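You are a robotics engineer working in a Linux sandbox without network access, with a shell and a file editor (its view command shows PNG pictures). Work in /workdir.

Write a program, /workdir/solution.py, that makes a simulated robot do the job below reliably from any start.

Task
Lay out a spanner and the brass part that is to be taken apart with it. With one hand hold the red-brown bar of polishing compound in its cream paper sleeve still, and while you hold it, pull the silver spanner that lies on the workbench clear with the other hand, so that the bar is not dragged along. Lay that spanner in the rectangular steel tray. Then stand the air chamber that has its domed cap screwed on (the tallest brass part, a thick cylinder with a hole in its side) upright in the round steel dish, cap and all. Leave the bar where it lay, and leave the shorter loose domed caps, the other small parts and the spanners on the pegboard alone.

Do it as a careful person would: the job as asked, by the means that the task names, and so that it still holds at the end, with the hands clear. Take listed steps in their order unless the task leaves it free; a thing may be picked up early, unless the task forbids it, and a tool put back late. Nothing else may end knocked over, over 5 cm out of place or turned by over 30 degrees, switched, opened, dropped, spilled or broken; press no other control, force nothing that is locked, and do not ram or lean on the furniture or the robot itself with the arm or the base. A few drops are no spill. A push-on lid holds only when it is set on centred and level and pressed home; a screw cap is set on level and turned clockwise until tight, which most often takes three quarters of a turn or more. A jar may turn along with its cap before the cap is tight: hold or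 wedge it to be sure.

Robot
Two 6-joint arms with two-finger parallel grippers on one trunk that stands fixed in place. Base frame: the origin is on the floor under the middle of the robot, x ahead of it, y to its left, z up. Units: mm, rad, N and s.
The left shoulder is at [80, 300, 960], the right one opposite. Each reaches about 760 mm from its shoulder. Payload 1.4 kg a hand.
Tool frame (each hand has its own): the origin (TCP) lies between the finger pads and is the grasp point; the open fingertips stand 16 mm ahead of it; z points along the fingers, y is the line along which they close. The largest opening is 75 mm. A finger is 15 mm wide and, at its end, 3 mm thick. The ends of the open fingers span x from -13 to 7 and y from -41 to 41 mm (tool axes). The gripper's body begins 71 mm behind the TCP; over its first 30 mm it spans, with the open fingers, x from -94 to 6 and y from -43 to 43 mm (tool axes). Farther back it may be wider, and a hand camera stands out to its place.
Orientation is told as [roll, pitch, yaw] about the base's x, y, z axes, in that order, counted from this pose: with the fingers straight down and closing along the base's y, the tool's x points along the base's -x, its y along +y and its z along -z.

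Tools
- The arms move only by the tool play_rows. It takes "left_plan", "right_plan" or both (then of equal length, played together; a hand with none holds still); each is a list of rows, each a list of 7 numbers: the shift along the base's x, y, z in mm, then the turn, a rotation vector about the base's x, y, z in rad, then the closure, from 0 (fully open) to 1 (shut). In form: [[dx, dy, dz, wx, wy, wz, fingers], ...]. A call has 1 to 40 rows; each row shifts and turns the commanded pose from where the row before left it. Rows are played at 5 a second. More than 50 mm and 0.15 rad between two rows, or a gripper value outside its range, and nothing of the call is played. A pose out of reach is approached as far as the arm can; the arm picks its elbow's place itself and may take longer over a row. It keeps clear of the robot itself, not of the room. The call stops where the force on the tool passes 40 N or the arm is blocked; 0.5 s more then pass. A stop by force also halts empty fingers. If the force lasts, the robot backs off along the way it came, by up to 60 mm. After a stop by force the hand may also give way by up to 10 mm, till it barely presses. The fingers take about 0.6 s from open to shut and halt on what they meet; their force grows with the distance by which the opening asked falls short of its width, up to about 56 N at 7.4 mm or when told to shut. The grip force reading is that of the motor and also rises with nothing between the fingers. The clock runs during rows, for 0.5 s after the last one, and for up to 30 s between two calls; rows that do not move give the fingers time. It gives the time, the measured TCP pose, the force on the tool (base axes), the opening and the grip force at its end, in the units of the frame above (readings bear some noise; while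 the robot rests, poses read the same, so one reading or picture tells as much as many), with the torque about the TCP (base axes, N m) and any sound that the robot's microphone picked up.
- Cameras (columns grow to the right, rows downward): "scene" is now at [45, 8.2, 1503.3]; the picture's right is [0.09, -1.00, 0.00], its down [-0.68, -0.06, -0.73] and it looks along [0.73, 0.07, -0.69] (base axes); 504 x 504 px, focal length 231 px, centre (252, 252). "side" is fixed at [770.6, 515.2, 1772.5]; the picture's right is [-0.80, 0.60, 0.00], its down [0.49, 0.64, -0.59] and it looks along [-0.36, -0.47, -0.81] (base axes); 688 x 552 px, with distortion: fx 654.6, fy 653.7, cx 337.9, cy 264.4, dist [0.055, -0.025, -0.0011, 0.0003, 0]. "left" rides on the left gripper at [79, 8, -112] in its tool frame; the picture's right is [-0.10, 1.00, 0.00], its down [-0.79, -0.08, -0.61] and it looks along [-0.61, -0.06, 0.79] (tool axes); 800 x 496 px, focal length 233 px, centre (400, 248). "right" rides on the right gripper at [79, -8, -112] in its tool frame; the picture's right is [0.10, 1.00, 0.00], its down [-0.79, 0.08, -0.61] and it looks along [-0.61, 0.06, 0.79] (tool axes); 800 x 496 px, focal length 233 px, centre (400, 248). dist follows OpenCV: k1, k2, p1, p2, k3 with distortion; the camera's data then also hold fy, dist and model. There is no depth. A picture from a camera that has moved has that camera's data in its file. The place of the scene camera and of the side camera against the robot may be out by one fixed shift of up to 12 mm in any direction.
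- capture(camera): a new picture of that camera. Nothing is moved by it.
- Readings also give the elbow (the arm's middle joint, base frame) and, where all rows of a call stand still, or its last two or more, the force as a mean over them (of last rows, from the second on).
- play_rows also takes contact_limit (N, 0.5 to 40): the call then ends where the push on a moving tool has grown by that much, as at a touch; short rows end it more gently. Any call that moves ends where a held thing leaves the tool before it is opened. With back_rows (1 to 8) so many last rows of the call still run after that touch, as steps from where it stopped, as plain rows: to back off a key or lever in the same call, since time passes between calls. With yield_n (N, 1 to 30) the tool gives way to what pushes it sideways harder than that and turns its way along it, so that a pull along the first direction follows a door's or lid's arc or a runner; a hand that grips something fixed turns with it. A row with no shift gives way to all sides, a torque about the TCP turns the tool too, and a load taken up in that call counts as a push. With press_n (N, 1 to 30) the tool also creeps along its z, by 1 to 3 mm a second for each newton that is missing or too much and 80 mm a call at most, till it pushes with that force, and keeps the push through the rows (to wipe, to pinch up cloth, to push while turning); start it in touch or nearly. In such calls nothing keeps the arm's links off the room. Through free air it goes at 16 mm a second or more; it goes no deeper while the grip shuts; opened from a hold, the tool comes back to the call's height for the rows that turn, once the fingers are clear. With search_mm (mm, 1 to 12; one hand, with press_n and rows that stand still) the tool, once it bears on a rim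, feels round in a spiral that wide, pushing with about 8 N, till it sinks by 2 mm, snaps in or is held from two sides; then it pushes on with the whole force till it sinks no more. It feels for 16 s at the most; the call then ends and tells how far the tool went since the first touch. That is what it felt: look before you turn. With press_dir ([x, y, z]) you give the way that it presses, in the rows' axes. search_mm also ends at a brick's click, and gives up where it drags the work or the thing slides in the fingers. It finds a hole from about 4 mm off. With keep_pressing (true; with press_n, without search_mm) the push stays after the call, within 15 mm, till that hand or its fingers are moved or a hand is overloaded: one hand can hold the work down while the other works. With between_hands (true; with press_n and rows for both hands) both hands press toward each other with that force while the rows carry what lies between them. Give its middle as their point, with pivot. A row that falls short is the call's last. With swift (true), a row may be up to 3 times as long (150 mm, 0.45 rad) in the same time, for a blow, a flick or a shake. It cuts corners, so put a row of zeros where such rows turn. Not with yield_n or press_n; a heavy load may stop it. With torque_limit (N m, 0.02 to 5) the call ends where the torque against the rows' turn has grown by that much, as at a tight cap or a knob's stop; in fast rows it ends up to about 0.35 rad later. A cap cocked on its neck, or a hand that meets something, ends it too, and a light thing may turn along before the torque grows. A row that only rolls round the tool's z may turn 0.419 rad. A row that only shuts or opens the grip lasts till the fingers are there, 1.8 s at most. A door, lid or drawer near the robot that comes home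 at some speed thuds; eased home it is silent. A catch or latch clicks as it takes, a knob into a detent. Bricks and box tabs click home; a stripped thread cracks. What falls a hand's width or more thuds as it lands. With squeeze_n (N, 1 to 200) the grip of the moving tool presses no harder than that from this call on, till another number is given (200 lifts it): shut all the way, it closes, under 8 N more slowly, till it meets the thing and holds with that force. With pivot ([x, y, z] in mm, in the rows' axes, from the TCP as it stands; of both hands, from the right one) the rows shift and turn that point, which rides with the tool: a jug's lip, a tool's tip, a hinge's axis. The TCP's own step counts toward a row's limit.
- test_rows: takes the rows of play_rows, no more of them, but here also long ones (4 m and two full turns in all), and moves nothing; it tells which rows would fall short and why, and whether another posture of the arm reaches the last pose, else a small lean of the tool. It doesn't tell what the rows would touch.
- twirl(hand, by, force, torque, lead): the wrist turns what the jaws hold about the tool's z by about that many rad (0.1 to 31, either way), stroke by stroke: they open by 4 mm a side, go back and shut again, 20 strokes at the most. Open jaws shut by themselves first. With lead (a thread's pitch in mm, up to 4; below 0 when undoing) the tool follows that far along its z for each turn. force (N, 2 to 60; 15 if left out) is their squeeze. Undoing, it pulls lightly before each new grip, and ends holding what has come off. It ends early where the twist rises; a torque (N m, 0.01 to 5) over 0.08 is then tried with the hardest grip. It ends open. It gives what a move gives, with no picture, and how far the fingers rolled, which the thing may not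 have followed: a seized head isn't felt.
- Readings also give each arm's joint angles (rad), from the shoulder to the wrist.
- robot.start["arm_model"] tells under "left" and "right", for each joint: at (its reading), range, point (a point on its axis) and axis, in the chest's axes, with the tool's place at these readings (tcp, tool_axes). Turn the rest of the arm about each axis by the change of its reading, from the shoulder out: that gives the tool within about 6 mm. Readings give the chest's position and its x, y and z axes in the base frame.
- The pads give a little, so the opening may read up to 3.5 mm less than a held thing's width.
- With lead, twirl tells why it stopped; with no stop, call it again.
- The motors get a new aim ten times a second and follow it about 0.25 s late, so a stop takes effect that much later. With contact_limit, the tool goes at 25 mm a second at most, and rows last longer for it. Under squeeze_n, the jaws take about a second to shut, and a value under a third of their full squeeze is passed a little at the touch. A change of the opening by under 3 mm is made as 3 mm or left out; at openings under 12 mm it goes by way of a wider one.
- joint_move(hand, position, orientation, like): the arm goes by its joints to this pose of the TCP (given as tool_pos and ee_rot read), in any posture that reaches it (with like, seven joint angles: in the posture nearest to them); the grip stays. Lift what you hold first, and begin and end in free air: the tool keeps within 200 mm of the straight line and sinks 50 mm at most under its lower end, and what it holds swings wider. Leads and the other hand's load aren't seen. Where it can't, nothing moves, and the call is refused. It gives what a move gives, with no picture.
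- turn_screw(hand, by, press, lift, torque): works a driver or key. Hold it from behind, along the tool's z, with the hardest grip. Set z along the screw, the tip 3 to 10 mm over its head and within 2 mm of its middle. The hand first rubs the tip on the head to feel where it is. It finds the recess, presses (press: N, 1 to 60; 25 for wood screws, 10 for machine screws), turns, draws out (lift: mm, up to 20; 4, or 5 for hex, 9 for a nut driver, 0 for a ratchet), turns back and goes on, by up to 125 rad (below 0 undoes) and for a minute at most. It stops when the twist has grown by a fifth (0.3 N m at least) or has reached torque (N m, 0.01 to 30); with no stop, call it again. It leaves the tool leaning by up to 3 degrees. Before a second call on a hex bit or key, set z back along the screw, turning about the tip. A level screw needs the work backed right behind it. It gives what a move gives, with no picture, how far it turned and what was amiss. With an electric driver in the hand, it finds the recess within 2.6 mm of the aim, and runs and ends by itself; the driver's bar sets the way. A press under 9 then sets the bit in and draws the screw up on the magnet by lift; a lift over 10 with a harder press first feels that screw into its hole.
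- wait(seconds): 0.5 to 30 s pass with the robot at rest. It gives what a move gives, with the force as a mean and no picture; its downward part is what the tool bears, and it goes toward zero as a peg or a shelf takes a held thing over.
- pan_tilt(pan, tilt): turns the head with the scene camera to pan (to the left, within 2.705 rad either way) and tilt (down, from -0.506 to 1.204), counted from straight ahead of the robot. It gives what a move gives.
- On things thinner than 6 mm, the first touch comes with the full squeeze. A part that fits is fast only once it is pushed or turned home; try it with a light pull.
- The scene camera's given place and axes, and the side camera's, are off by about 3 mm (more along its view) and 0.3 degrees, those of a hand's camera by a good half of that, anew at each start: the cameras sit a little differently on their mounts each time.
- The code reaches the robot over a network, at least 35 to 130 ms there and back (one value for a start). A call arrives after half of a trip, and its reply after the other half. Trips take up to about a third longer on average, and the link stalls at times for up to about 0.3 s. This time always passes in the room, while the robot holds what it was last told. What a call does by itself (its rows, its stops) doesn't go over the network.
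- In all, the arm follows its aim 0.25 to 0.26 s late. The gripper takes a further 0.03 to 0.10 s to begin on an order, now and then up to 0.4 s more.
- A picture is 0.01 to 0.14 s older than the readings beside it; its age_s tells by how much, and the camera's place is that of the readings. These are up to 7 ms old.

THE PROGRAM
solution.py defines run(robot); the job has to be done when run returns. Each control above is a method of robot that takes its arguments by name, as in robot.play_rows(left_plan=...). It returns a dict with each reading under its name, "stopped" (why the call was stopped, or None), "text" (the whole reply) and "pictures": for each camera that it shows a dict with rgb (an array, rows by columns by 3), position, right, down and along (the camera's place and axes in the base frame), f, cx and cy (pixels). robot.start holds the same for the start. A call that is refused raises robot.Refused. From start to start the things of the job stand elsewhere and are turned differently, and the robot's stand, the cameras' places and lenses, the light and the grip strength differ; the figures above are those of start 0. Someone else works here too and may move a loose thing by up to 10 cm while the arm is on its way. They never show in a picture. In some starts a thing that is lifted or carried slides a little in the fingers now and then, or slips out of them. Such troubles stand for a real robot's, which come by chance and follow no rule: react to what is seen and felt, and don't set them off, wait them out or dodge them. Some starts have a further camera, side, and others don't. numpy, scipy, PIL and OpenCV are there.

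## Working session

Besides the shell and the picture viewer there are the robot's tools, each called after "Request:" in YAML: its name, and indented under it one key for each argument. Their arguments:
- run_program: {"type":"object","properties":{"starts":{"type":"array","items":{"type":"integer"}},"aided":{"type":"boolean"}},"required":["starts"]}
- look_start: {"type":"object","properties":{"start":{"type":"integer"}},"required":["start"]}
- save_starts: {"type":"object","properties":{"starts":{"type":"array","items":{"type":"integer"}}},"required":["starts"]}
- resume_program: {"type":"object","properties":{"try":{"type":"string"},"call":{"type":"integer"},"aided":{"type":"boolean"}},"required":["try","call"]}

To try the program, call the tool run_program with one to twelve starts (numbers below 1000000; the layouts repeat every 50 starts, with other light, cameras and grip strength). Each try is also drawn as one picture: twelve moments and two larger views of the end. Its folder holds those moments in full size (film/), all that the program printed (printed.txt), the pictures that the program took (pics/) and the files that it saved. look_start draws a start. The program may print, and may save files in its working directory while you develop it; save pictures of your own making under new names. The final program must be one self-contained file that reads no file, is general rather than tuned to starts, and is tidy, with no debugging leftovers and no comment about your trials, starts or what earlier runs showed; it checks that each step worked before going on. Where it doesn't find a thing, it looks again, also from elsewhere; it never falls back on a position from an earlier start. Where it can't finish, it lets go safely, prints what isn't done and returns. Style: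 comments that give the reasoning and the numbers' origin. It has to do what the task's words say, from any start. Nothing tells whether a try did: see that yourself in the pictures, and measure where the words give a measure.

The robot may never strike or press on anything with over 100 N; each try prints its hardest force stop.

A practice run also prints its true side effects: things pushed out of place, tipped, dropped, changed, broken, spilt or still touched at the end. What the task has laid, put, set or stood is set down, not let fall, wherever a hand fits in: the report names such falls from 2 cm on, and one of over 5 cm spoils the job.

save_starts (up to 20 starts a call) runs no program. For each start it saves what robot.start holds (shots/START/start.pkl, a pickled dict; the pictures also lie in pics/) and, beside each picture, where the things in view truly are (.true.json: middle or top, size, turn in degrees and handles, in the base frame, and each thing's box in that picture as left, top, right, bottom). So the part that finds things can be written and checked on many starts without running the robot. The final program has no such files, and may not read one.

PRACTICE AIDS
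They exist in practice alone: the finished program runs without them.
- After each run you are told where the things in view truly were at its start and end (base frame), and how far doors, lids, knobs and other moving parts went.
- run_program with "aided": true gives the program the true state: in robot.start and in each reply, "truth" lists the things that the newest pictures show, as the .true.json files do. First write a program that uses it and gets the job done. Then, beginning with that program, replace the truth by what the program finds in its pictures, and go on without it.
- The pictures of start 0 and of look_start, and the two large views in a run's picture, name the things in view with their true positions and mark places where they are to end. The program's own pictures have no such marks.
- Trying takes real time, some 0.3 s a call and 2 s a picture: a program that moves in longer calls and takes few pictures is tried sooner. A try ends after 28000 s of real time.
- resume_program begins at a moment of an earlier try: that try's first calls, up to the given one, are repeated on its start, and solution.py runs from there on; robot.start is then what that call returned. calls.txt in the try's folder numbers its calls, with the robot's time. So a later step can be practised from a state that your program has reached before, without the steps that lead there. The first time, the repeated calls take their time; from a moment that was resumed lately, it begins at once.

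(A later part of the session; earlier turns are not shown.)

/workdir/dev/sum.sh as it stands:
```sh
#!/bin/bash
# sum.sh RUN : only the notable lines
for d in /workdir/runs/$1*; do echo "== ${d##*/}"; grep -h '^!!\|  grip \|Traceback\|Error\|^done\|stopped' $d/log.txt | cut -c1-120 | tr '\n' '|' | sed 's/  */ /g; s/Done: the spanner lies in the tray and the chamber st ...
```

Request:
run_program:
  starts: [52,58,59,14,15,16]
  aided: true

```text
start 52: the program ran to its end; ended at 157 s after 105 calls; force stops 0; side effects: none; picture: runs/016_start52/film.png
truly, at the start (base frame, mm): bar of polishing compound middle [584.0, 38.0, 893.0], turned -114.0 degrees; 13 mm spanner middle [416.0, -35.0, 884.0], turned -25.0 degrees; parts tray top [433.0, -268.0, 884.0], turned 134.0 degrees; air chamber middle [550.0, 240.0, 901.0], turned -90.0 degrees; dish top [484.0, 459.0, 894.0], turned 11.0 degrees; steel parts tray middle [433.0, -268.0, 891.0], turned 134.0 degrees; steel parts dish middle [484.0, 459.0, 901.0], turned 11.0 degrees; domed cap middle [550.0, 240.0, 942.0], turned -90.0 degrees; threaded pipe nipple middle [638.0, 298.0, 886.0], turned -77.0 degrees; threaded pipe nipple middle [643.0, 286.0, 886.0], turned -77.0 degrees; threaded pipe nipple middle [649.0, 274.0, 886.0], turned -77.0 degrees; threaded pipe nipple middle [652.0, 260.0, 886.0], turned -81.0 degrees; threaded pipe nipple middle [653.0, 247.0, 886.0], turned -81.0 degrees; threaded pipe nipple middle [659.0, 235.0, 886.0], turned -79.0 degrees; threaded pipe nipple middle [660.0, 222.0, 886.0], turned -80.0 degrees; threaded pipe nipple middle [662.0, 209.0, 886.0], turned -79.0 degrees
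truly, at the end (base frame, mm): bar of polishing compound middle [585.0, 37.0, 893.0], turned -114.0 degrees; 13 mm spanner middle [434.0, -267.0, 888.0], turned -15.0 degrees; parts tray top [434.0, -267.0, 884.0], turned 135.0 degrees; air chamber middle [485.0, 462.0, 915.0], turned -30.0 degrees; dish top [484.0, 459.0, 894.0], turned 11.0 degrees; domed cap middle [485.0, 462.0, 956.0], turned -30.0 degrees; steel parts tray middle [434.0, -267.0, 891.0], turned 135.0 degrees; steel parts dish middle [484.0, 459.0, 901.0], turned 11.0 degrees; clamp ram middle [690.0, -230.0, 1050.0], slid to 0.0 (shut 0.0, open 32.0); hand pump middle [680.0, -330.0, 1003.0], slid to -0.0 (shut 0.0, open 40.0); clamp lever middle [710.0, -208.0, 1090.0], turned to 0.0 degrees (shut 0.0, open 90.0); sealing pad middle [690.0, -230.0, 983.0], slid to -0.0 (shut 0.0, open 13.0); threaded pipe nipple middle [638.0, 298.0, 886.0], turned -77.0 degrees; threaded pipe nipple middle [643.0, 286.0, 886.0], turned -77.0 degrees; threaded pipe nipple middle [649.0, 274.0, 886.0], turned -77.0 degrees; threaded pipe nipple middle [652.0, 260.0, 886.0], turned -81.0 degrees
truly, parts that move: vent button slides from 0 (shut) to 4 (open) mm: -0 at the start, -0 to -0 on the way, -0 at the end; sealing pad slides from 0 (shut) to 13 (open) mm: -0 at the start, -0 to -0 on the way, -0 at the end; hand pump slides from 0 (shut) to 40 (open) mm: -0 at the start, -0 to -0 on the way, -0 at the end; clamp ram slides from 0 (shut) to 32 (open) mm: 0 at the start, 0 to 0 on the way, 0 at the end; clamp lever turns from 0 (shut) to 90 (open) degrees: 0 at the start, 0 to 0 on the way, 0 at the end
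Done: the spanner lies in the tray and the chamber stands in the dish.

start 58: the program ran to its end; ended at 165 s after 104 calls; force stops 0; side effects: none; picture: runs/016_start58/film.png
truly, at the start (base frame, mm): bar of polishing compound middle [594.0, -82.0, 893.0], turned 106.0 degrees; 13 mm spanner middle [411.0, -76.0, 884.0], turned -98.0 degrees; parts tray top [533.0, -304.0, 884.0], turned 88.0 degrees; air chamber middle [550.0, 140.0, 901.0], turned -90.0 degrees; dish top [438.0, 177.0, 894.0], turned 178.0 degrees; steel parts dish middle [438.0, 177.0, 901.0], turned 178.0 degrees; steel parts tray middle [533.0, -304.0, 891.0], turned 88.0 degrees; domed cap middle [550.0, 140.0, 942.0], turned -90.0 degrees; threaded pipe nipple middle [638.0, 198.0, 886.0], turned -77.0 degrees; threaded pipe nipple middle [643.0, 186.0, 886.0], turned -77.0 degrees; threaded pipe nipple middle [649.0, 174.0, 886.0], turned -77.0 degrees; threaded pipe nipple middle [652.0, 160.0, 886.0], turned -81.0 degrees; vent button middle [670.0, -385.0, 912.0], slid to -0.0 (shut 0.0, open 4.0); threaded pipe nipple middle [653.0, 147.0, 886.0], turned -81.0 degrees; threaded pipe nipple middle [679.0, 214.0, 886.0], turned -73.0 degrees; threaded pipe nipple middle [659.0, 135.0, 886.0], turned -79.0 degrees
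truly, at the end (base frame, mm): bar of polishing compound middle [592.0, -82.0, 893.0], turned 106.0 degrees; 13 mm spanner middle [533.0, -307.0, 888.0], turned -123.0 degrees; parts tray top [532.0, -305.0, 884.0], turned 88.0 degrees; air chamber middle [439.0, 176.0, 915.0], turned -45.0 degrees; dish top [438.0, 177.0, 894.0], turned 178.0 degrees; domed cap middle [439.0, 176.0, 956.0], turned -45.0 degrees; steel parts tray middle [532.0, -305.0, 891.0], turned 88.0 degrees; steel parts dish middle [438.0, 177.0, 901.0], turned 178.0 degrees; clamp ram middle [690.0, -330.0, 1050.0], slid to 0.0 (shut 0.0, open 32.0); clamp lever middle [710.0, -308.0, 1090.0], turned to 0.0 degrees (shut 0.0, open 90.0); sealing pad middle [690.0, -330.0, 983.0], slid to -0.0 (shut 0.0, open 13.0); hand pump middle [680.0, -430.0, 1003.0], slid to -0.0 (shut 0.0, open 40.0); vent button middle [670.0, -385.0, 912.0], slid to -0.0 (shut 0.0, open 4.0); threaded pipe nipple middle [638.0, 198.0, 886.0], turned -77.0 degrees; threaded pipe nipple middle [643.0, 186.0, 886.0], turned -77.0 degrees; threaded pipe nipple middle [649.0, 174.0, 886.0], turned -77.0 degrees
truly, parts that move: vent button slides from 0 (shut) to 4 (open) mm: -0 at the start, -0 to -0 on the way, -0 at the end; sealing pad slides from 0 (shut) to 13 (open) mm: -0 at the start, -0 to -0 on the way, -0 at the end; hand pump slides from 0 (shut) to 40 (open) mm: -0 at the start, -0 to -0 on the way, -0 at the end; clamp ram slides from 0 (shut) to 32 (open) mm: 0 at the start, 0 to 0 on the way, 0 at the end; clamp lever turns from 0 (shut) to 90 (open) degrees: 0 at the start, 0 to 0 on the way, 0 at the end
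Done: the spanner lies in the tray and the chamber stands in the dish.

start 59: the program ran to its end; ended at 381 s after 230 calls; force stops 0; side effects: none; picture: runs/016_start59/film.png
truly, at the start (base frame, mm): bar of polishing compound middle [564.0, -40.0, 893.0], turned 42.0 degrees; 13 mm spanner middle [509.0, -173.0, 884.0], turned -158.0 degrees; parts tray top [438.0, -449.0, 884.0], turned 121.0 degrees; air chamber middle [550.0, 90.0, 901.0], turned -90.0 degrees; dish top [477.0, 336.0, 894.0], turned 11.0 degrees; steel parts dish middle [477.0, 336.0, 901.0], turned 11.0 degrees; steel parts tray middle [438.0, -449.0, 891.0], turned 121.0 degrees; domed cap middle [550.0, 90.0, 942.0], turned -90.0 degrees; threaded pipe nipple middle [638.0, 148.0, 886.0], turned -77.0 degrees; threaded pipe nipple middle [643.0, 136.0, 886.0], turned -77.0 degrees; threaded pipe nipple middle [649.0, 124.0, 886.0], turned -77.0 degrees; vent button middle [670.0, -435.0, 912.0], slid to -0.0 (shut 0.0, open 4.0); threaded pipe nipple middle [652.0, 110.0, 886.0], turned -81.0 degrees; threaded pipe nipple middle [679.0, 164.0, 886.0], turned -73.0 degrees; threaded pipe nipple middle [653.0, 97.0, 886.0], turned -81.0 degrees; sealing pad middle [690.0, -380.0, 983.0], slid to -0.0 (shut 0.0, open 13.0)
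truly, at the end (base frame, mm): bar of polishing compound middle [566.0, -39.0, 893.0], turned 44.0 degrees; 13 mm spanner middle [429.0, -448.0, 888.0], turned 91.0 degrees; parts tray top [430.0, -446.0, 884.0], turned 122.0 degrees; air chamber middle [477.0, 336.0, 915.0], turned -30.0 degrees; dish top [477.0, 336.0, 894.0], turned 11.0 degrees; domed cap middle [477.0, 336.0, 956.0], turned -30.0 degrees; steel parts dish middle [477.0, 336.0, 901.0], turned 11.0 degrees; steel parts tray middle [430.0, -446.0, 891.0], turned 122.0 degrees; clamp ram middle [690.0, -380.0, 1050.0], slid to 0.0 (shut 0.0, open 32.0); clamp lever middle [710.0, -358.0, 1090.0], turned to 0.0 degrees (shut 0.0, open 90.0); sealing pad middle [690.0, -380.0, 983.0], slid to -0.0 (shut 0.0, open 13.0); hand pump middle [680.0, -480.0, 1003.0], slid to -0.0 (shut 0.0, open 40.0); vent button middle [670.0, -435.0, 912.0], slid to -0.0 (shut 0.0, open 4.0); threaded pipe nipple middle [638.0, 148.0, 886.0], turned -77.0 degrees; threaded pipe nipple middle [643.0, 136.0, 886.0], turned -77.0 degrees; threaded pipe nipple middle [649.0, 124.0, 886.0], turned -77.0 degrees
truly, parts that move: vent button slides from 0 (shut) to 4 (open) mm: -0 at the start, -0 to -0 on the way, -0 at the end; sealing pad slides from 0 (shut) to 13 (open) mm: -0 at the start, -0 to -0 on the way, -0 at the end; parts scale tare button slides from 0 (shut) to 2 (open) mm: -0 at the start, -0 to -0 on the way, -0 at the end; clamp ram slides from 0 (shut) to 32 (open) mm: 0 at the start, 0 to 0 on the way, 0 at the end; hand pump slides from 0 (shut) to 40 (open) mm: -0 at the start, -0 to -0 on the way, -0 at the end; clamp lever turns from 0 (shut) to 90 (open) degrees: 0 at the start, 0 to 0 on the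 way, 0 at the end
Trying again: the spanner has not come to rest.
Trying again: the spanner has moved.
Trying again: the fingers missed the spanner.
Trying again: the fingers missed the spanner.
Trying again: the fingers missed the spanner.
Done: the spanner lies in the tray and the chamber stands in the dish.

start 14: the program ran to its end; ended at 175 s after 112 calls; force stops 0; side effects: none; picture: runs/016_start14/film.png
truly, at the start (base frame, mm): bar of polishing compound middle [441.0, 164.0, 893.0], turned -80.0 degrees; 13 mm spanner middle [430.0, -60.0, 884.0], turned -156.0 degrees; parts tray top [463.0, -247.0, 884.0], turned -50.0 degrees; air chamber middle [550.0, 240.0, 901.0], turned -90.0 degrees; dish top [464.0, 474.0, 894.0], turned -154.0 degrees; steel parts tray middle [463.0, -247.0, 891.0], turned -50.0 degrees; steel parts dish middle [464.0, 474.0, 901.0], turned -154.0 degrees; domed cap middle [550.0, 240.0, 942.0], turned -90.0 degrees; threaded pipe nipple middle [638.0, 298.0, 886.0], turned -77.0 degrees; threaded pipe nipple middle [643.0, 286.0, 886.0], turned -77.0 degrees; threaded pipe nipple middle [649.0, 274.0, 886.0], turned -77.0 degrees; tin of wax middle [630.0, -420.0, 891.0], turned -90.0 degrees; threaded pipe nipple middle [652.0, 260.0, 886.0], turned -81.0 degrees; lid of the wax tin middle [630.0, -420.0, 900.0], turned -90.0 degrees; threaded pipe nipple middle [653.0, 247.0, 886.0], turned -81.0 degrees; threaded pipe nipple middle [659.0, 235.0, 886.0], turned -79.0 degrees
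truly, at the end (base frame, mm): bar of polishing compound middle [441.0, 164.0, 893.0], turned -80.0 degrees; 13 mm spanner middle [463.0, -247.0, 888.0], turned 161.0 degrees; parts tray top [463.0, -247.0, 884.0], turned -50.0 degrees; air chamber middle [470.0, 470.0, 915.0], turned -135.0 degrees; dish top [464.0, 474.0, 894.0], turned -154.0 degrees; steel parts tray middle [463.0, -247.0, 891.0], turned -50.0 degrees; domed cap middle [470.0, 470.0, 956.0], turned -135.0 degrees; hand pump middle [680.0, -330.0, 1003.0], slid to -0.0 (shut 0.0, open 40.0); clamp ram middle [690.0, -230.0, 1050.0], slid to 0.0 (shut 0.0, open 32.0); steel parts dish middle [464.0, 474.0, 901.0], turned -154.0 degrees; sealing pad middle [690.0, -230.0, 983.0], slid to -0.0 (shut 0.0, open 13.0); threaded pipe nipple middle [638.0, 298.0, 886.0], turned -77.0 degrees; clamp lever middle [710.0, -208.0, 1090.0], turned to 0.0 degrees (shut 0.0, open 90.0); threaded pipe nipple middle [643.0, 286.0, 886.0], turned -77.0 degrees; threaded pipe nipple middle [649.0, 274.0, 886.0], turned -77.0 degrees; threaded pipe nipple middle [652.0, 260.0, 886.0], turned -81.0 degrees
truly, parts that move: vent button slides from 0 (shut) to 4 (open) mm: -0 at the start, -0 to -0 on the way, -0 at the end; hand pump slides from 0 (shut) to 40 (open) mm: -0 at the start, -0 to -0 on the way, -0 at the end; sealing pad slides from 0 (shut) to 13 (open) mm: -0 at the start, -0 to -0 on the way, -0 at the end; clamp ram slides from 0 (shut) to 32 (open) mm: 0 at the start, 0 to 0 on the way, 0 at the end; clamp lever turns from 0 (shut) to 90 (open) degrees: 0 at the start, 0 to 0 on the way, 0 at the end
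Done: the spanner lies in the tray and the chamber stands in the dish.

start 15: the program ran to its end; ended at 158 s after 105 calls; force stops 0; side effects: none; picture: runs/016_start15/film.png
truly, at the start (base frame, mm): bar of polishing compound middle [417.0, 206.0, 893.0], turned 40.0 degrees; 13 mm spanner middle [444.0, -41.0, 884.0], turned -19.0 degrees; parts tray top [415.0, -281.0, 884.0], turned 67.0 degrees; air chamber middle [550.0, 240.0, 901.0], turned -90.0 degrees; dish top [431.0, 389.0, 894.0], turned 141.0 degrees; steel parts tray middle [415.0, -281.0, 891.0], turned 67.0 degrees; steel parts dish middle [431.0, 389.0, 901.0], turned 141.0 degrees; domed cap middle [550.0, 240.0, 942.0], turned -90.0 degrees; threaded pipe nipple middle [638.0, 298.0, 886.0], turned -77.0 degrees; threaded pipe nipple middle [643.0, 286.0, 886.0], turned -77.0 degrees; threaded pipe nipple middle [649.0, 274.0, 886.0], turned -77.0 degrees; threaded pipe nipple middle [652.0, 260.0, 886.0], turned -81.0 degrees; threaded pipe nipple middle [653.0, 247.0, 886.0], turned -81.0 degrees; threaded pipe nipple middle [659.0, 235.0, 886.0], turned -79.0 degrees; threaded pipe nipple middle [660.0, 222.0, 886.0], turned -80.0 degrees; threaded pipe nipple middle [662.0, 209.0, 886.0], turned -79.0 degrees
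truly, at the end (base frame, mm): bar of polishing compound middle [418.0, 206.0, 893.0], turned 40.0 degrees; 13 mm spanner middle [416.0, -279.0, 888.0], turned 37.0 degrees; parts tray top [415.0, -280.0, 884.0], turned 67.0 degrees; air chamber middle [437.0, 391.0, 915.0], turned -44.0 degrees; dish top [431.0, 389.0, 894.0], turned 141.0 degrees; domed cap middle [437.0, 391.0, 956.0], turned -44.0 degrees; steel parts tray middle [415.0, -280.0, 891.0], turned 67.0 degrees; steel parts dish middle [431.0, 389.0, 901.0], turned 141.0 degrees; hand pump middle [680.0, -330.0, 1003.0], slid to -0.0 (shut 0.0, open 40.0); clamp ram middle [690.0, -230.0, 1050.0], slid to 0.0 (shut 0.0, open 32.0); sealing pad middle [690.0, -230.0, 983.0], slid to -0.0 (shut 0.0, open 13.0); clamp lever middle [710.0, -208.0, 1090.0], turned to 0.0 degrees (shut 0.0, open 90.0); threaded pipe nipple middle [638.0, 298.0, 886.0], turned -77.0 degrees; lid of the wax tin middle [630.0, -420.0, 900.0], turned -90.0 degrees; threaded pipe nipple middle [643.0, 286.0, 886.0], turned -77.0 degrees; vent button middle [670.0, -285.0, 912.0], slid to -0.0 (shut 0.0, open 4.0)
truly, parts that move: vent button slides from 0 (shut) to 4 (open) mm: -0 at the start, -0 to -0 on the way, -0 at the end; sealing pad slides from 0 (shut) to 13 (open) mm: -0 at the start, -0 to -0 on the way, -0 at the end; hand pump slides from 0 (shut) to 40 (open) mm: -0 at the start, -0 to -0 on the way, -0 at the end; clamp ram slides from 0 (shut) to 32 (open) mm: 0 at the start, 0 to 0 on the way, 0 at the end; clamp lever turns from 0 (shut) to 90 (open) degrees: 0 at the start, 0 to 0 on the way, 0 at the end; bristles of the tube brush slides from 0 (shut) to 3 (open) mm: -0 at the start, -0 to -0 on the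 way, -0 at the end
Done: the spanner lies in the tray and the chamber stands in the dish.

start 16: the program ran to its end; ended at 209 s after 121 calls; force stops 0; side effects: none; picture: runs/016_start16/film.png
truly, at the start (base frame, mm): bar of polishing compound middle [631.0, 50.0, 893.0], turned 35.0 degrees; 13 mm spanner middle [432.0, 56.0, 884.0], turned -96.0 degrees; parts tray top [544.0, -204.0, 884.0], turned -159.0 degrees; air chamber middle [600.0, 240.0, 901.0], turned -90.0 degrees; dish top [490.0, 452.0, 894.0], turned -143.0 degrees; steel parts dish middle [490.0, 452.0, 901.0], turned -143.0 degrees; steel parts tray middle [544.0, -204.0, 891.0], turned -159.0 degrees; domed cap middle [600.0, 240.0, 942.0], turned -90.0 degrees; threaded pipe nipple middle [688.0, 298.0, 886.0], turned -77.0 degrees; threaded pipe nipple middle [693.0, 286.0, 886.0], turned -77.0 degrees; threaded pipe nipple middle [699.0, 274.0, 886.0], turned -77.0 degrees; tin of wax middle [680.0, -420.0, 891.0], turned -90.0 degrees; lid of the wax tin middle [680.0, -420.0, 900.0], turned -90.0 degrees; threaded pipe nipple middle [702.0, 260.0, 886.0], turned -81.0 degrees; threaded pipe nipple middle [703.0, 247.0, 886.0], turned -81.0 degrees; threaded pipe nipple middle [709.0, 235.0, 886.0], turned -79.0 degrees
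truly, at the end (base frame, mm): bar of polishing compound middle [643.0, 39.0, 893.0], turned 21.0 degrees; 13 mm spanner middle [452.0, -1.0, 884.0], turned -95.0 degrees; parts tray top [544.0, -204.0, 884.0], turned -159.0 degrees; air chamber middle [600.0, 240.0, 901.0], turned -90.0 degrees; dish top [490.0, 452.0, 894.0], turned -143.0 degrees; domed cap middle [600.0, 240.0, 942.0], turned -90.0 degrees; steel parts tray middle [544.0, -204.0, 891.0], turned -159.0 degrees; steel parts dish middle [490.0, 452.0, 901.0], turned -143.0 degrees; hand pump middle [730.0, -330.0, 1003.0], slid to -0.0 (shut 0.0, open 40.0); clamp ram middle [740.0, -230.0, 1050.0], slid to 0.0 (shut 0.0, open 32.0); threaded pipe nipple middle [688.0, 298.0, 886.0], turned -77.0 degrees; threaded pipe nipple middle [693.0, 286.0, 886.0], turned -77.0 degrees; sealing pad middle [740.0, -230.0, 983.0], slid to -0.0 (shut 0.0, open 13.0); lid of the wax tin middle [680.0, -420.0, 900.0], turned -90.0 degrees; clamp lever middle [760.0, -208.0, 1090.0], turned to 0.0 degrees (shut 0.0, open 90.0); threaded pipe nipple middle [699.0, 274.0, 886.0], turned -77.0 degrees
truly, parts that move: vent button slides from 0 (shut) to 4 (open) mm: -0 at the start, -0 to -0 on the way, -0 at the end; hand pump slides from 0 (shut) to 40 (open) mm: -0 at the start, -0 to -0 on the way, -0 at the end; sealing pad slides from 0 (shut) to 13 (open) mm: -0 at the start, -0 to -0 on the way, -0 at the end; clamp ram slides from 0 (shut) to 32 (open) mm: 0 at the start, 0 to 0 on the way, 0 at the end; clamp lever turns from 0 (shut) to 90 (open) degrees: 0 at the start, 0 to 0 on the way, 0 at the end
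Trying again: stopped in row 4 (left hand): the held thing left the tool; the commanded pose is now the measured one.
Trying again: the bar is no longer held.
Trying again: the arms are in each other's way.
Trying again: the arms are in each other's way.
Trying again: the arms are in each other's way.
Trying again: the arms are in each other's way.
Trying again: the arms are in each other's way.
Trying again: the arms are in each other's way.
Trying again: the arms are in each other's way.
Trying again: the arms are in each other's way.
Trying again: the arms are in each other's way.
Trying again: the arms are in each other's way.
Not done, as the arms are in each other's way: the spanner is not in the tray and the chamber is not in the dish.
```

```bash
cd /workdir; dev/sum.sh 016 | cut -c1-900; sed -n '/hold_bar/,$p' runs/016_start16/log.txt | cut -c1-215 | head -100
```

```text
== 016_start14
 grip u0 z22 yaw-0 tilt0 pitch20| grip u-0 z17 yaw180 tilt0 pitch16| grip u4 z28 yaw30 tilt0 pitch30|!! OK.|done 278s 322MB gaps {}|
== 016_start15
 grip u0 z22 yaw-0 tilt0 pitch10| grip u0 z17 yaw-0 tilt0 pitch24| grip u4 z28 yaw-45 tilt0 pitch30|!! OK.|done 265s 333MB gaps {}|
== 016_start16
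 grip u48 z33 yaw-0 tilt-24 pitch40| grip u15 z17 yaw180 tilt0 pitch40| #37 r n11 d[0. 0. 0.] {'squeeze_n': 40}-> [424.8 38.1 895.8] F[-1.3 0. -0.5] op24.2 g0 stopped in row 4 (left hand|!! Trying again: stopped in row 4 (left hand): the held thing left the tool; the commanded pose is now the measured one.| 89s recover spanner stopped in row 4 (le| grip u15 z17 yaw180 tilt0 pitch40|!! Trying again: the bar is no longer held.| grip u-24 z24 yaw0 tilt6 pitch50| grip u0 z17 yaw-0 tilt0 pitch40|!! Trying again: the arms are in each other's way.|!! Trying again: the arms are in each other's way.|!! Trying again: the arms are in each other's way.|!! Trying again: the arms are in each other's way.|!! Trying again: the arms are in each other's way.|!! Trying again: the arms are in each other's way.|!! Trying again: the arms are in each other's way.|!! Trying again: the arms are in each other's w
== 016_start52
 grip u-24 z34 yaw-0 tilt24 pitch20| grip u0 z17 yaw-0 tilt0 pitch24| grip u5 z28 yaw-0 tilt0 pitch30|!! OK.|done 229s 327MB gaps {}|
== 016_start58
 grip u0 z29 yaw180 tilt18 pitch50| grip u0 z17 yaw180 tilt0 pitch40| grip u5 z28 yaw-15 tilt0 pitch30|!! OK.|done 270s 334MB gaps {}|
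== 016_start59
 grip u48 z35 yaw180 tilt24 pitch-20| grip u15 z17 yaw180 tilt0 pitch40|!! Trying again: the spanner has not come to rest.|!! Trying again: the spanner has moved.| grip u-0 z17 yaw180 tilt0 pitch16|!! Trying again: the fingers missed the spanner.| grip u-0 z17 yaw180 tilt0 pitch16|!! Trying again: the fingers missed the spanner.| grip u-15 z17 yaw180 tilt0 pitch32|!! Trying again: the fingers missed the spanner.| grip u0 z17 yaw180 tilt0 pitch8| grip u5 z28 yaw-0 tilt0 pitch30|!! OK.|done 588s 432MB gaps {'arm': (9, 35), 'tray': (8, 88)}|
  26s hold_bar 
  29s take left bar 711
  grip u48 z33 yaw-0 tilt-24 pitch40
   #11 l n6 d[0. 0. 0.] {'squeeze_n': 200}-> [ 429.8  302.9 1099.5] F[-2.5  0.7 -2. ] op62.0 g0  
  36s travel left [632.2  86.3 968.4]
   #12 l n11 d[ 198.9 -224.1 -131.3] -> [628.3  79.8 973. ] F[-11.7   6.1  -2.7] op62.0 g0  
  view #13 l m0.77 [ 6.5  6.2 -5.2] [0.6 1.6 0. ]
  look bar [638.9  51.4 880. ] y35 t0 edge 0.64 col 0.99 free 0.80 true [631.  50. 893.] y35 t0
   #14 l n4 d[  8.6  -1.7 -18.1] -> [638.5  77.2 958.8] F[-2.2  1.1  0.1] op62.0 g0  
   #15 l n4 d[  7.4  -1.  -18.9] -> [645.   74.6 941.1] F[-0.1 -0.4  1.4] op62.0 g0  
   #16 l n2 d[ 1.7  1.5 -2.5] -> [647.5  76.2 934.2] F[-7.7  3.3 -1.5] op62.0 g0  
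  descended to +19.8 (until 24), off line 1.7
  view #17 l m0.72 [ 4.5  3.1 -5.8] [ 0.5  1.7 -0. ]
  look bar [637.5  50.9 880. ] y36 t0 edge 0.61 col 0.97 free 0.93 true [631.  50. 893.] y35 t0
   #18 l n2 d[1.6 1.8 0.7] -> [649.5  76.9 933.7] F[-1.   1.4  0.5] op62.0 g0  
   #19 l n2 d[ 5.2  0.5 -7.4] -> [653.2  76.7 928.2] F[-8.4  2.4 -1.5] op62.0 g0  
   #20 l n2 d[ 3.2  0.3 -4.7] -> [655.7  78.1 922.4] F[-8.2  3.2 -1.3] op62.0 g0  
   #21 l n2 d[ 3.5 -1.7 -3.6] -> [659.8  76.9 921.7] F[-7.3  3.7 -0.2] op62.0 g0  
   #22 l n2 d[ 1.2 -0.2 -2. ] -> [661.3  76.6 916.8] F[-5.9  2.4 -0.3] op62.0 g0  
  descended to -2.7 (until 0), off line 0.9
   #23 l n14 d[0. 0. 0.] {'squeeze_n': 14}-> [663.1  77.  917.6] F[-6.3  2.3 -1.2] op39.1 g14  
  gripped 39.1
  57s take right spanner 2659
  grip u15 z17 yaw180 tilt0 pitch40
   #24 r n8 d[0. 0. 0.] {'squeeze_n': 200}-> [ 429.1 -303.5 1101.6] F[-1.6  0.3 -2.3] op47.4 g0  
  60s travel right [431.9  14.9 948.4]
   #25 r n12 d[   3.7  325.1 -162.7] -> [436.4  21.3 945. ] F[4.3 1.7 2.7] op47.4 g0  
  view #26 r m0.46 [ 9.7 -0.3  4.6] [-4.1 -1.8  0. ]
  look spanner [437.6  59.2 880. ] y-96 t0 edge 0.59 col 0.61 free 1.00 true [432.  56. 884.] y-96 t1
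   #27 r n2 d[-10.5  -3.9  -1.8] -> [425.8  16.7 932.5] F[7.4 5.  2. ] op47.4 g0  
   #28 r n4 d[ -1.4   9.8 -17.7] -> [425.1  27.  920.6] F[2.9 0.8 1.1] op47.4 g0  
   #29 r n2 d[-0.7 -0.5 -5.8] -> [424.2  26.3 917. ] F[ 0.9 -1.1  0.3] op47.4 g0  
   #30 r n2 d[ 0.2  0.2 -2.2] -> [422.9  25.8 914.3] F[-4.4 -3.6 -1.3] op47.4 g0  
  descended to +23.9 (until 24), off line 1.7
  view #31 r m0.30 [ 9.7 -0.3  4.6] [-4.1 -1.8  0. ]
  look spanner [436.9  61.2 880. ] y-96 t0 edge 0.51 col 0.40 free 1.00 true [432.  56. 884.] y-96 t1
   #32 r n3 d[  1.2   6.6 -10.6] -> [423.8  33.  905.7] F[-1.8 -2.1  0.9] op47.4 g0  
   #33 r n2 d[ 0.5  1.2 -7. ] -> [425.6  36.2 901.3] F[ 1.  -0.3  1.3] op47.4 g0  
   #34 r n2 d[-1.2 -0.9 -5.7] -> [424.3  34.2 895.7] F[-6.  -3.6  1.6] op47.4 g0  
   #35 r n2 d[ 0.3  2.7 -4.3] -> [424.2  34.5 895.6] F[-3.7 -3.3  2.4] op47.4 g0  
   #36 r n2 d[ 0.2  1.7 -4.7] -> [426.1  37.8 895.3] F[ 0.1 -1.8  4.4] op47.7 g0  
  descended to +2.4 (until -12), off line 2.7
   #37 r n11 d[0. 0. 0.] {'squeeze_n': 40}-> [424.8  38.1 895.8] F[-1.3  0.  -0.5] op24.2 g0 stopped in row 4 (left hand): the held thing left the tool; the commanded pose is now the measured one {'stopped in row 4 
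!! Trying again: stopped in row 4 (left hand): the held thing left the tool; the commanded pose is now the measured one.
  89s recover spanner stopped in row 4 (le
   #38 r n7 d[0. 0. 0.] {'squeeze_n': 200}-> [425.   37.9 895.9] F[0.6 1.4 0.8] op48.0 g0  
   #39 r n6 d[ -2.2 -19.   51.6] -> [421.5  19.4 936.5] F[-0.7  0.9 -1.8] op48.0 g0  
   #40 r n2 d[ 1.3 -0.5 11. ] -> [422.1  18.4 948. ] F[-0.2  0.5 -2.7] op48.0 g0  
  94s find ['spanner', 'tray', 
  94s travel right [ 430. -300. 1100.]
   #41 r n12 d[  -1.8 -318.1  147.4] -> [ 424.  -297.8 1099.9] F[-3.8  0.1 -5.2] op48.0 g0  
  view #43 r m0.76 [-0.4 -6.   8.8] [-3.6 -1.7  0.6]
  found spanner [437.1  58.7 880. ] y-97 t0 edge 0.60 score 0.39 true [432.  56. 884.] y-96 t1
  found tray [ 549.3 -206.2  880. ] y21 t0 edge 0.67 score 0.67 true [ 544. -204.  891.] y-159 t0
  found dish [499.5 460.2 880. ] y0 t0 edge 0.33 score 0.29 true [490. 452. 901.] y-143 t0
  found chamber [610.7 249.5 880. ] y0 t0 edge 0.32 score 0.20 true [600. 240. 901.] y-90 t0
 106s take right spanner 2659
  grip u15 z17 yaw180 tilt0 pitch40
   #44 r n4 d[0. 0. 0.] {'squeeze_n': 200}-> [ 424.  -297.9 1100. ] F[ 0.   0.1 -2.7] op48.0 g0  
 112s travel right [431.9  15.2 948.4]
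   #45 r n12 d[   8.3  319.1 -160.4] -> [432.2  17.4 950.8] F[-1.4 -1.   3.3] op48.0 g0  
  view #46 r m0.45 [14.2  3.9  1.3] [-3.9 -2.2  0.6]
  look spanner [442.   58.7 880. ] y-95 t0 edge 0.59 col 0.61 free 1.00 true [432.  56. 884.] y-96 t1
   #47 r n2 d[-6.7 -5.2 -2.1] -> [426.4  15.1 948.3] F[0.4 1.4 1.7] op48.0 g0  
   #48 r n4 d[ -1.9   3.  -20.2] -> [423.7  16.1 928.9] F[0.5 0.  2.2] op48.0 g0  
   #49 r n3 d[  1.1   5.7 -10.9] -> [423.4  22.8 918.3] F[-1.9 -1.8  1.2] op48.0 g0  
  descended to +23.9 (until 24), off line 1.8
  view #50 r m0.31 [14.2  3.9  1.3] [-3.9 -2.2  0.6]
  look spanner [441.6  60.1 880. ] y-95 t0 edge 0.55 col 0.52 free 1.00 true [432.  56. 884.] y-96 t1
   #51 r n3 d[  1.3   4.4 -11.3] -> [425.5  28.2 908.1] F[4.9 1.7 2.1] op48.0 g0  
   #52 r n2 d[-0.6  1.  -6.5] -> [425.3  28.7 901.3] F[-0.2 -0.8  1.6] op48.0 g0  
   #53 r n2 d[-0.3  2.2 -4.5] -> [425.   30.6 896.3] F[ 0.4 -0.7  1.5] op48.0 g0  
   #54 r n2 d[ 0.2  2.1 -4.5] -> [425.2  31.7 895.6] F[ 0.8 -2.4  3.7] op48.0 g0  
   #55 r n2 d[ 0.2  1.7 -4.7] -> [425.2  31.8 895.4] F[ 0.5 -1.9  4.5] op48.0 g0  
  descended to -0.2 (until -12), off line 0.4
   #56 r n12 d[0. 0. 0.] {'squeeze_n': 40}-> [426.7  36.7 895.3] F[-2.  -2.4  3.8] op12.7 g34  
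  gripped 12.7
 136s pull_clear right
   #58 r n9 d[0. 0. 0.] {'squeeze_n': 200}-> [432.5  37.3 895.6] F[ 0.2 -1.7  2.9] op47.7 g0  
   #59 r n6 d[ -3.8 -19.1  51.4] -> [417.7  15.2 922.3] F[-1.8  0.4 -3. ] op47.7 g0  
   #60 r n4 d[11.   3.  24.7] -> [427.6  17.5 945.5] F[ 0.   0.9 -3.3] op47.7 g0  
!! Trying again: the bar is no longer held.
 141s recover spanner the bar is no longer
   #61 r n4 d[0. 0. 0.] {'squeeze_n': 200}-> [427.6  17.5 945.5] F[ 0.4  0.2 -1.9] op47.7 g0  
   #62 r n6 d[ -3.4 -19.1  51.5] -> [427.6  -0.  999.2] F[ 0.7  0.1 -2.3] op47.7 g0  
 143s release_bar 
   #63 l n14 d[0. 0. 0.] {'squeeze_n': 200}-> [665.8  75.6 923.2] F[-1.9  1.4 -0.7] op62.3 g0  
   #64 l n7 d[-34.5   6.8  54.7] -> [633.5  82.9 968. ] F[ 6.2 -3.5  2.4] op62.3 g0  
   #65 l n2 d[-2.2 -0.5  9.9] -> [629.4  81.8 976.7] F[11.5 -4.7  2.5] op62.3 g0  
 147s travel left [ 430.  300. 1100.]
   #66 l n12 d[-203.9  215.1  129.1] -> [ 427.6  295.5 1112.3] F[ 6.4 -0.5  3.8] op62.3 g0  
 149s find ['spanner', 'tray', 
 149s travel left [ 430.  300. 1100.]
 149s travel right [ 430. -300. 1100.]
   #67 r n12 d[ -11.8 -303.9   99.5] -> [ 418.2 -302.6 1102.5] F[-1.5  0.2 -4. ] op47.7 g0  
  view #69 l m0.71 [ 3.6  6.1 -0.2] [0.2 1.4 0. ]
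  view #70 r m0.77 [-0.2 -5.7  8.8] [-3.6 -1.7  0.6]
  found bar [649.8  37.1 880. ] y22 t0 edge 0.62 score 0.62 true [642.  36. 893.] y22 t0
  found spanner [436.   60.1 880. ] y-97 t0 edge 0.57 score 0.41 true [431.  57. 884.] y-96 t1
  found tray [ 549.1 -205.1  880. ] y20 t0 edge 0.62 score 0.62 true [ 544. -204.  891.] y-159 t0
```

View /workdir/runs/016_start16/film.png

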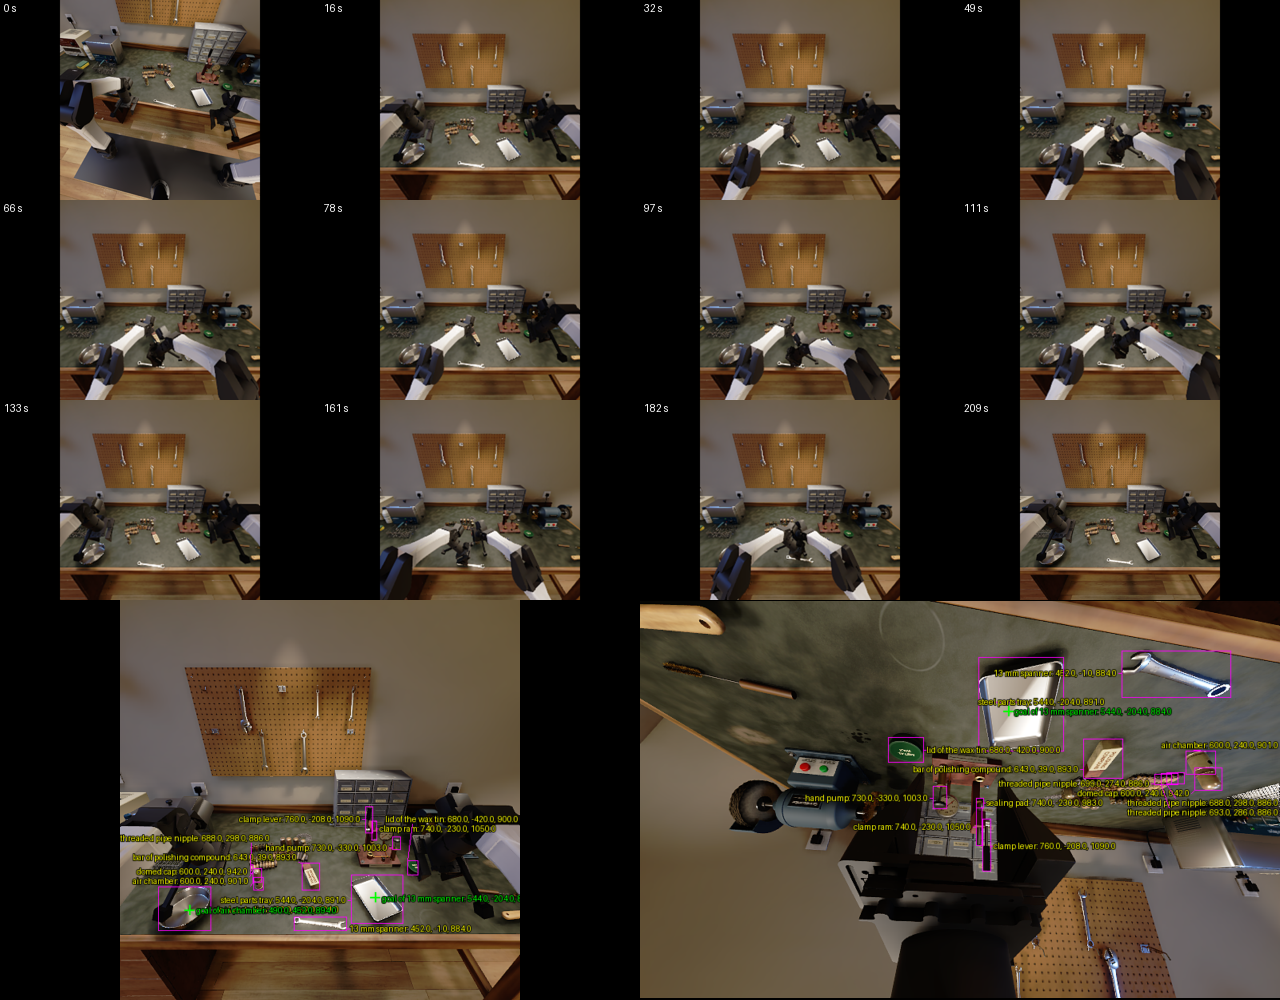

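```bash
cd /workdir; sed -n '/found bar .649/,$p' runs/016_start16/log.txt | sed "s/{'right hand out of reach, approached as far as the arm can'//; s/{'left hand out of reach, approached as far as the arm can'//" | cut -c1-200 | grep -v 'found \|look ' | head -75
```

```text
 167s hold_bar 
 170s take right bar 239
  grip u-24 z24 yaw0 tilt6 pitch50
   #71 r n6 d[0. 0. 0.] {'squeeze_n': 200}-> [ 416.1 -303.2 1102.8] F[-0.3  0.7 -2.9] op61.7 g0  
 178s travel right [594.1   7.5 962.4]
   #72 r n13 d[ 178.2  316.4 -149.2] -> [590.9  11.  960.1] F[-11.7  -6.8  -2.9] op61.7 g0  
  view #73 r m0.73 [-0.2  2.7  5.8] [-3.4 -1.4 -0.9]
   #74 r n2 d[ 1.5 -5.  -0.8] -> [594.5   9.1 961.6] F[-3.9 -0.9 -1.1] op61.7 g0  
   #75 r n4 d[  5.2   0.4 -20. ] -> [598.8   9.  945.1] F[2.  1.8 2. ] op61.7 g0  
   #76 r n4 d[  6.8   4.5 -18.3] -> [605.4  12.4 922.9] F[-7.7 -4.2 -1.8] op61.7 g0  
   #77 r n2 d[ 3.1  3.  -3.3] -> [608.2  14.7 919.1] F[-7.  -3.3 -0.9] op61.7 g0  
  descended to +23.8 (until 24), off line 0.9
  view #78 r m0.64 [-1.   3.7  5.3] [-3.4 -1.4 -1. ]
   #79 r n2 d[2.6 0.5 1.2] -> [612.   16.6 921.8] F[-5.8 -2.  -1.1] op61.7 g0  
   #80 r n3 d[  3.7   1.7 -12. ] -> [614.3  17.6 910.9] F[-12.   -7.   -1.1] op61.7 g0  
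   #81 r n2 d[ 3.4  2.  -6. ] -> [617.2  19.4 902.2] F[-6.2 -3.6  0.4] op61.7 g0  
   #82 r n2 d[ 3.   1.9 -3.7] -> [621.3  22.  899.8] F[-11.2  -6.   -1.3] op61.7 g0  
  descended to +0.6 (until 0), off line 1.7
   #83 r n14 d[0. 0. 0.] {'squeeze_n': 14}-> [622.8  21.6 899.7] F[-4.4 -1.5  0.4] op37.5 g13  
  gripped 37.5
 200s take left spanner 1849
  grip u0 z17 yaw-0 tilt0 pitch40
   #84 l n6 d[0. 0. 0.] {'squeeze_n': 200}-> [ 427.3  295.6 1112.3] F[ 2.6 -1.   0.3] op48.4 g0  
 203s travel left [439.4  88.7 948.4]
   #85 l n14 d[   8.6 -213.  -163.7] -> [434.3  85.2 954.9] F[-3.9  0.3 -0.4] op48.4 g0  
  view #86 l m0.33 [ 3.6  6.1 -0.2] [0.2 1.4 0. ]
   #87 l n4 d[ -4.3  -9.8 -17.6] -> [430.6  76.1 938.6] F[0.  0.1 1.6] op48.4 g0  
   #88 l n4 d[ -1.3  -7.  -18.7] -> [429.8  67.9 920.1] F[-0.6 -0.5  1.1] op48.4 g0  
  descended to +24.2 (until 24), off line 1.3
  view #89 l m0.32 [ 3.6  6.1 -0.2] [0.2 1.4 0. ]
   #90 l n3 d[ -1.1  -3.5 -11.7] -> [428.4  64.3 907.9] F[2.5 0.4 2.1] op48.4 g0  
   #91 l n2 d[ 0.1 -2.1 -5.5] -> [428.   61.3 903.1] F[-0.9  0.7  2. ] op48.4 g0  
   #92 l n2 d[ 0.3 -0.7 -5.1] -> [429.   60.6 899.6] F[0.7 1.  3.4] op48.0 g0  
   #93 l n2 d[-0.9 -1.2 -4.9] -> [429.   60.5 899.4] F[4.9 1.8 6.8] op48.4 g0  
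   #94 l n2 d[-0.2 -1.7 -4.7] -> [429.   60.3 899.2] F[5.1 1.7 8.6] op48.4 g0  
  descended to +2.2 (until -12), off line 1.0
   #95 l n12 d[0. 0. 0.] {'squeeze_n': 40}-> [427.5  59.8 899.2] F[2.5 2.2 7.4] op12.4 g36  
  gripped 12.4
 233s pull_clear left
   #97 l n3 d[ 0.  0. 12.] -> [427.4  60.  899.7] F[-3.6  2.3  0.5] op12.4 g36  
   #98 l n2 d[ 0.1 -0.2 11.5] -> [423.8  60.3 904.7] F[-3.6  2.1 -1.1] op12.4 g35  
   #99 l n2 d[ 3.7 -0.5  6.5] -> [426.4  58.7 907.1] F[-1.6  2.2 -3.1] op12.4 g36  
   #100 l n7 d[ 23.  -55.4   0. ] -> [451.1   3.7 912.4] F[-4.1  2.3 -0.1] op12.4 g36  
   #101 l n4 d[ 0.  -0.  31.9] -> [450.5   3.7 931.3] F[-3.6  2.  -1.9] op12.4 g36  : 'row 3 (row 3: the arm would meet the other arm; short by 8.0 mm and 0.0 rad)'}
!! Trying again: the arms are in each other's way.
 245s recover spanner the arms are in each
   #102 l n3 d[ 0.  -0.  12.5] -> [450.5   3.7 931.2] F[-3.8  1.7 -1.8] op12.4 g36  : 'row 1 (row 1: the arm would meet the other arm; short by 6.0 mm and 0.0 rad)'}
!! Trying again: the arms are in each other's way.
 246s recover spanner the arms are in each
   #103 l n3 d[ 0.  -0.  12.6] -> [450.5   3.7 931.2] F[-3.7  1.7 -2.5] op12.4 g36  : 'row 1 (row 1: the arm would meet the other arm; short by 6.0 mm and 0.0 rad)'}
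!! Trying again: the arms are in each other's way.
 247s recover spanner the arms are in each
   #104 l n3 d[ 0.  -0.  12.6] -> [450.5   3.7 931.2] F[-3.9  2.2 -1.9] op12.4 g36  : 'row 1 (row 1: the arm would meet the other arm; short by 6.0 mm and 0.0 rad)'}
!! Trying again: the arms are in each other's way.
 248s recover spanner the arms are in each
   #105 l n3 d[ 0.  -0.  12.6] -> [450.5   3.7 931.2] F[-3.7  1.7 -1.9] op12.4 g36  : 'row 1 (row 1: the arm would meet the other arm; short by 6.0 mm and 0.0 rad)'}
!! Trying again: the arms are in each other's way.
 249s recover spanner the arms are in each
   #106 l n3 d[ 0.  -0.  12.6] -> [450.5   3.7 931.2] F[-3.8  2.3 -2.7] op12.4 g36  : 'row 1 (row 1: the arm would meet the other arm; short by 6.0 mm and 0.0 rad)'}
!! Trying again: the arms are in each other's way.
 250s recover spanner the arms are in each
   #107 l n3 d[ 0.  -0.  12.6] -> [450.5   3.7 931.2] F[-3.6  2.  -2.5] op12.4 g36  : 'row 1 (row 1: the arm would meet the other arm; short by 6.0 mm and 0.0 rad)'}
!! Trying again: the arms are in each other's way.
 251s recover spanner the arms are in each
   #108 l n3 d[ 0.  -0.  12.6] -> [450.5   3.7 931.2] F[-3.7  2.2 -2.4] op12.4 g36  : 'row 1 (row 1: the arm would meet the other arm; short by 6.0 mm and 0.0 rad)'}
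!! Trying again: the arms are in each other's way.
 252s recover spanner the arms are in each
   #109 l n3 d[ 0.  -0.  12.6] -> [450.5   3.7 931.2] F[-3.4  2.3 -2.1] op12.4 g35  : 'row 1 (row 1: the arm would meet the other arm; short by 6.0 mm and 0.0 rad)'}
!! Trying again: the arms are in each other's way.
 252s recover spanner the arms are in each
   #110 l n3 d[ 0.  -0.  12.6] -> [450.5   3.7 931.2] F[-2.6  2.4 -2.1] op12.4 g36  : 'row 1 (row 1: the arm would meet the other arm; short by 6.0 mm and 0.0 rad)'}
!! Trying again: the arms are in each other's way.
 253s leave 
   #111 l n4 d[  0.  -0. -20.] -> [452.3   2.2 919.1] F[0.3 0.2 0.1] op12.4 g36  
   #112 l n4 d[ -1.8   1.5 -20. ] -> [451.3   3.2 901.1] F[ 3.2 -0.8  3.1] op12.4 g35  
```

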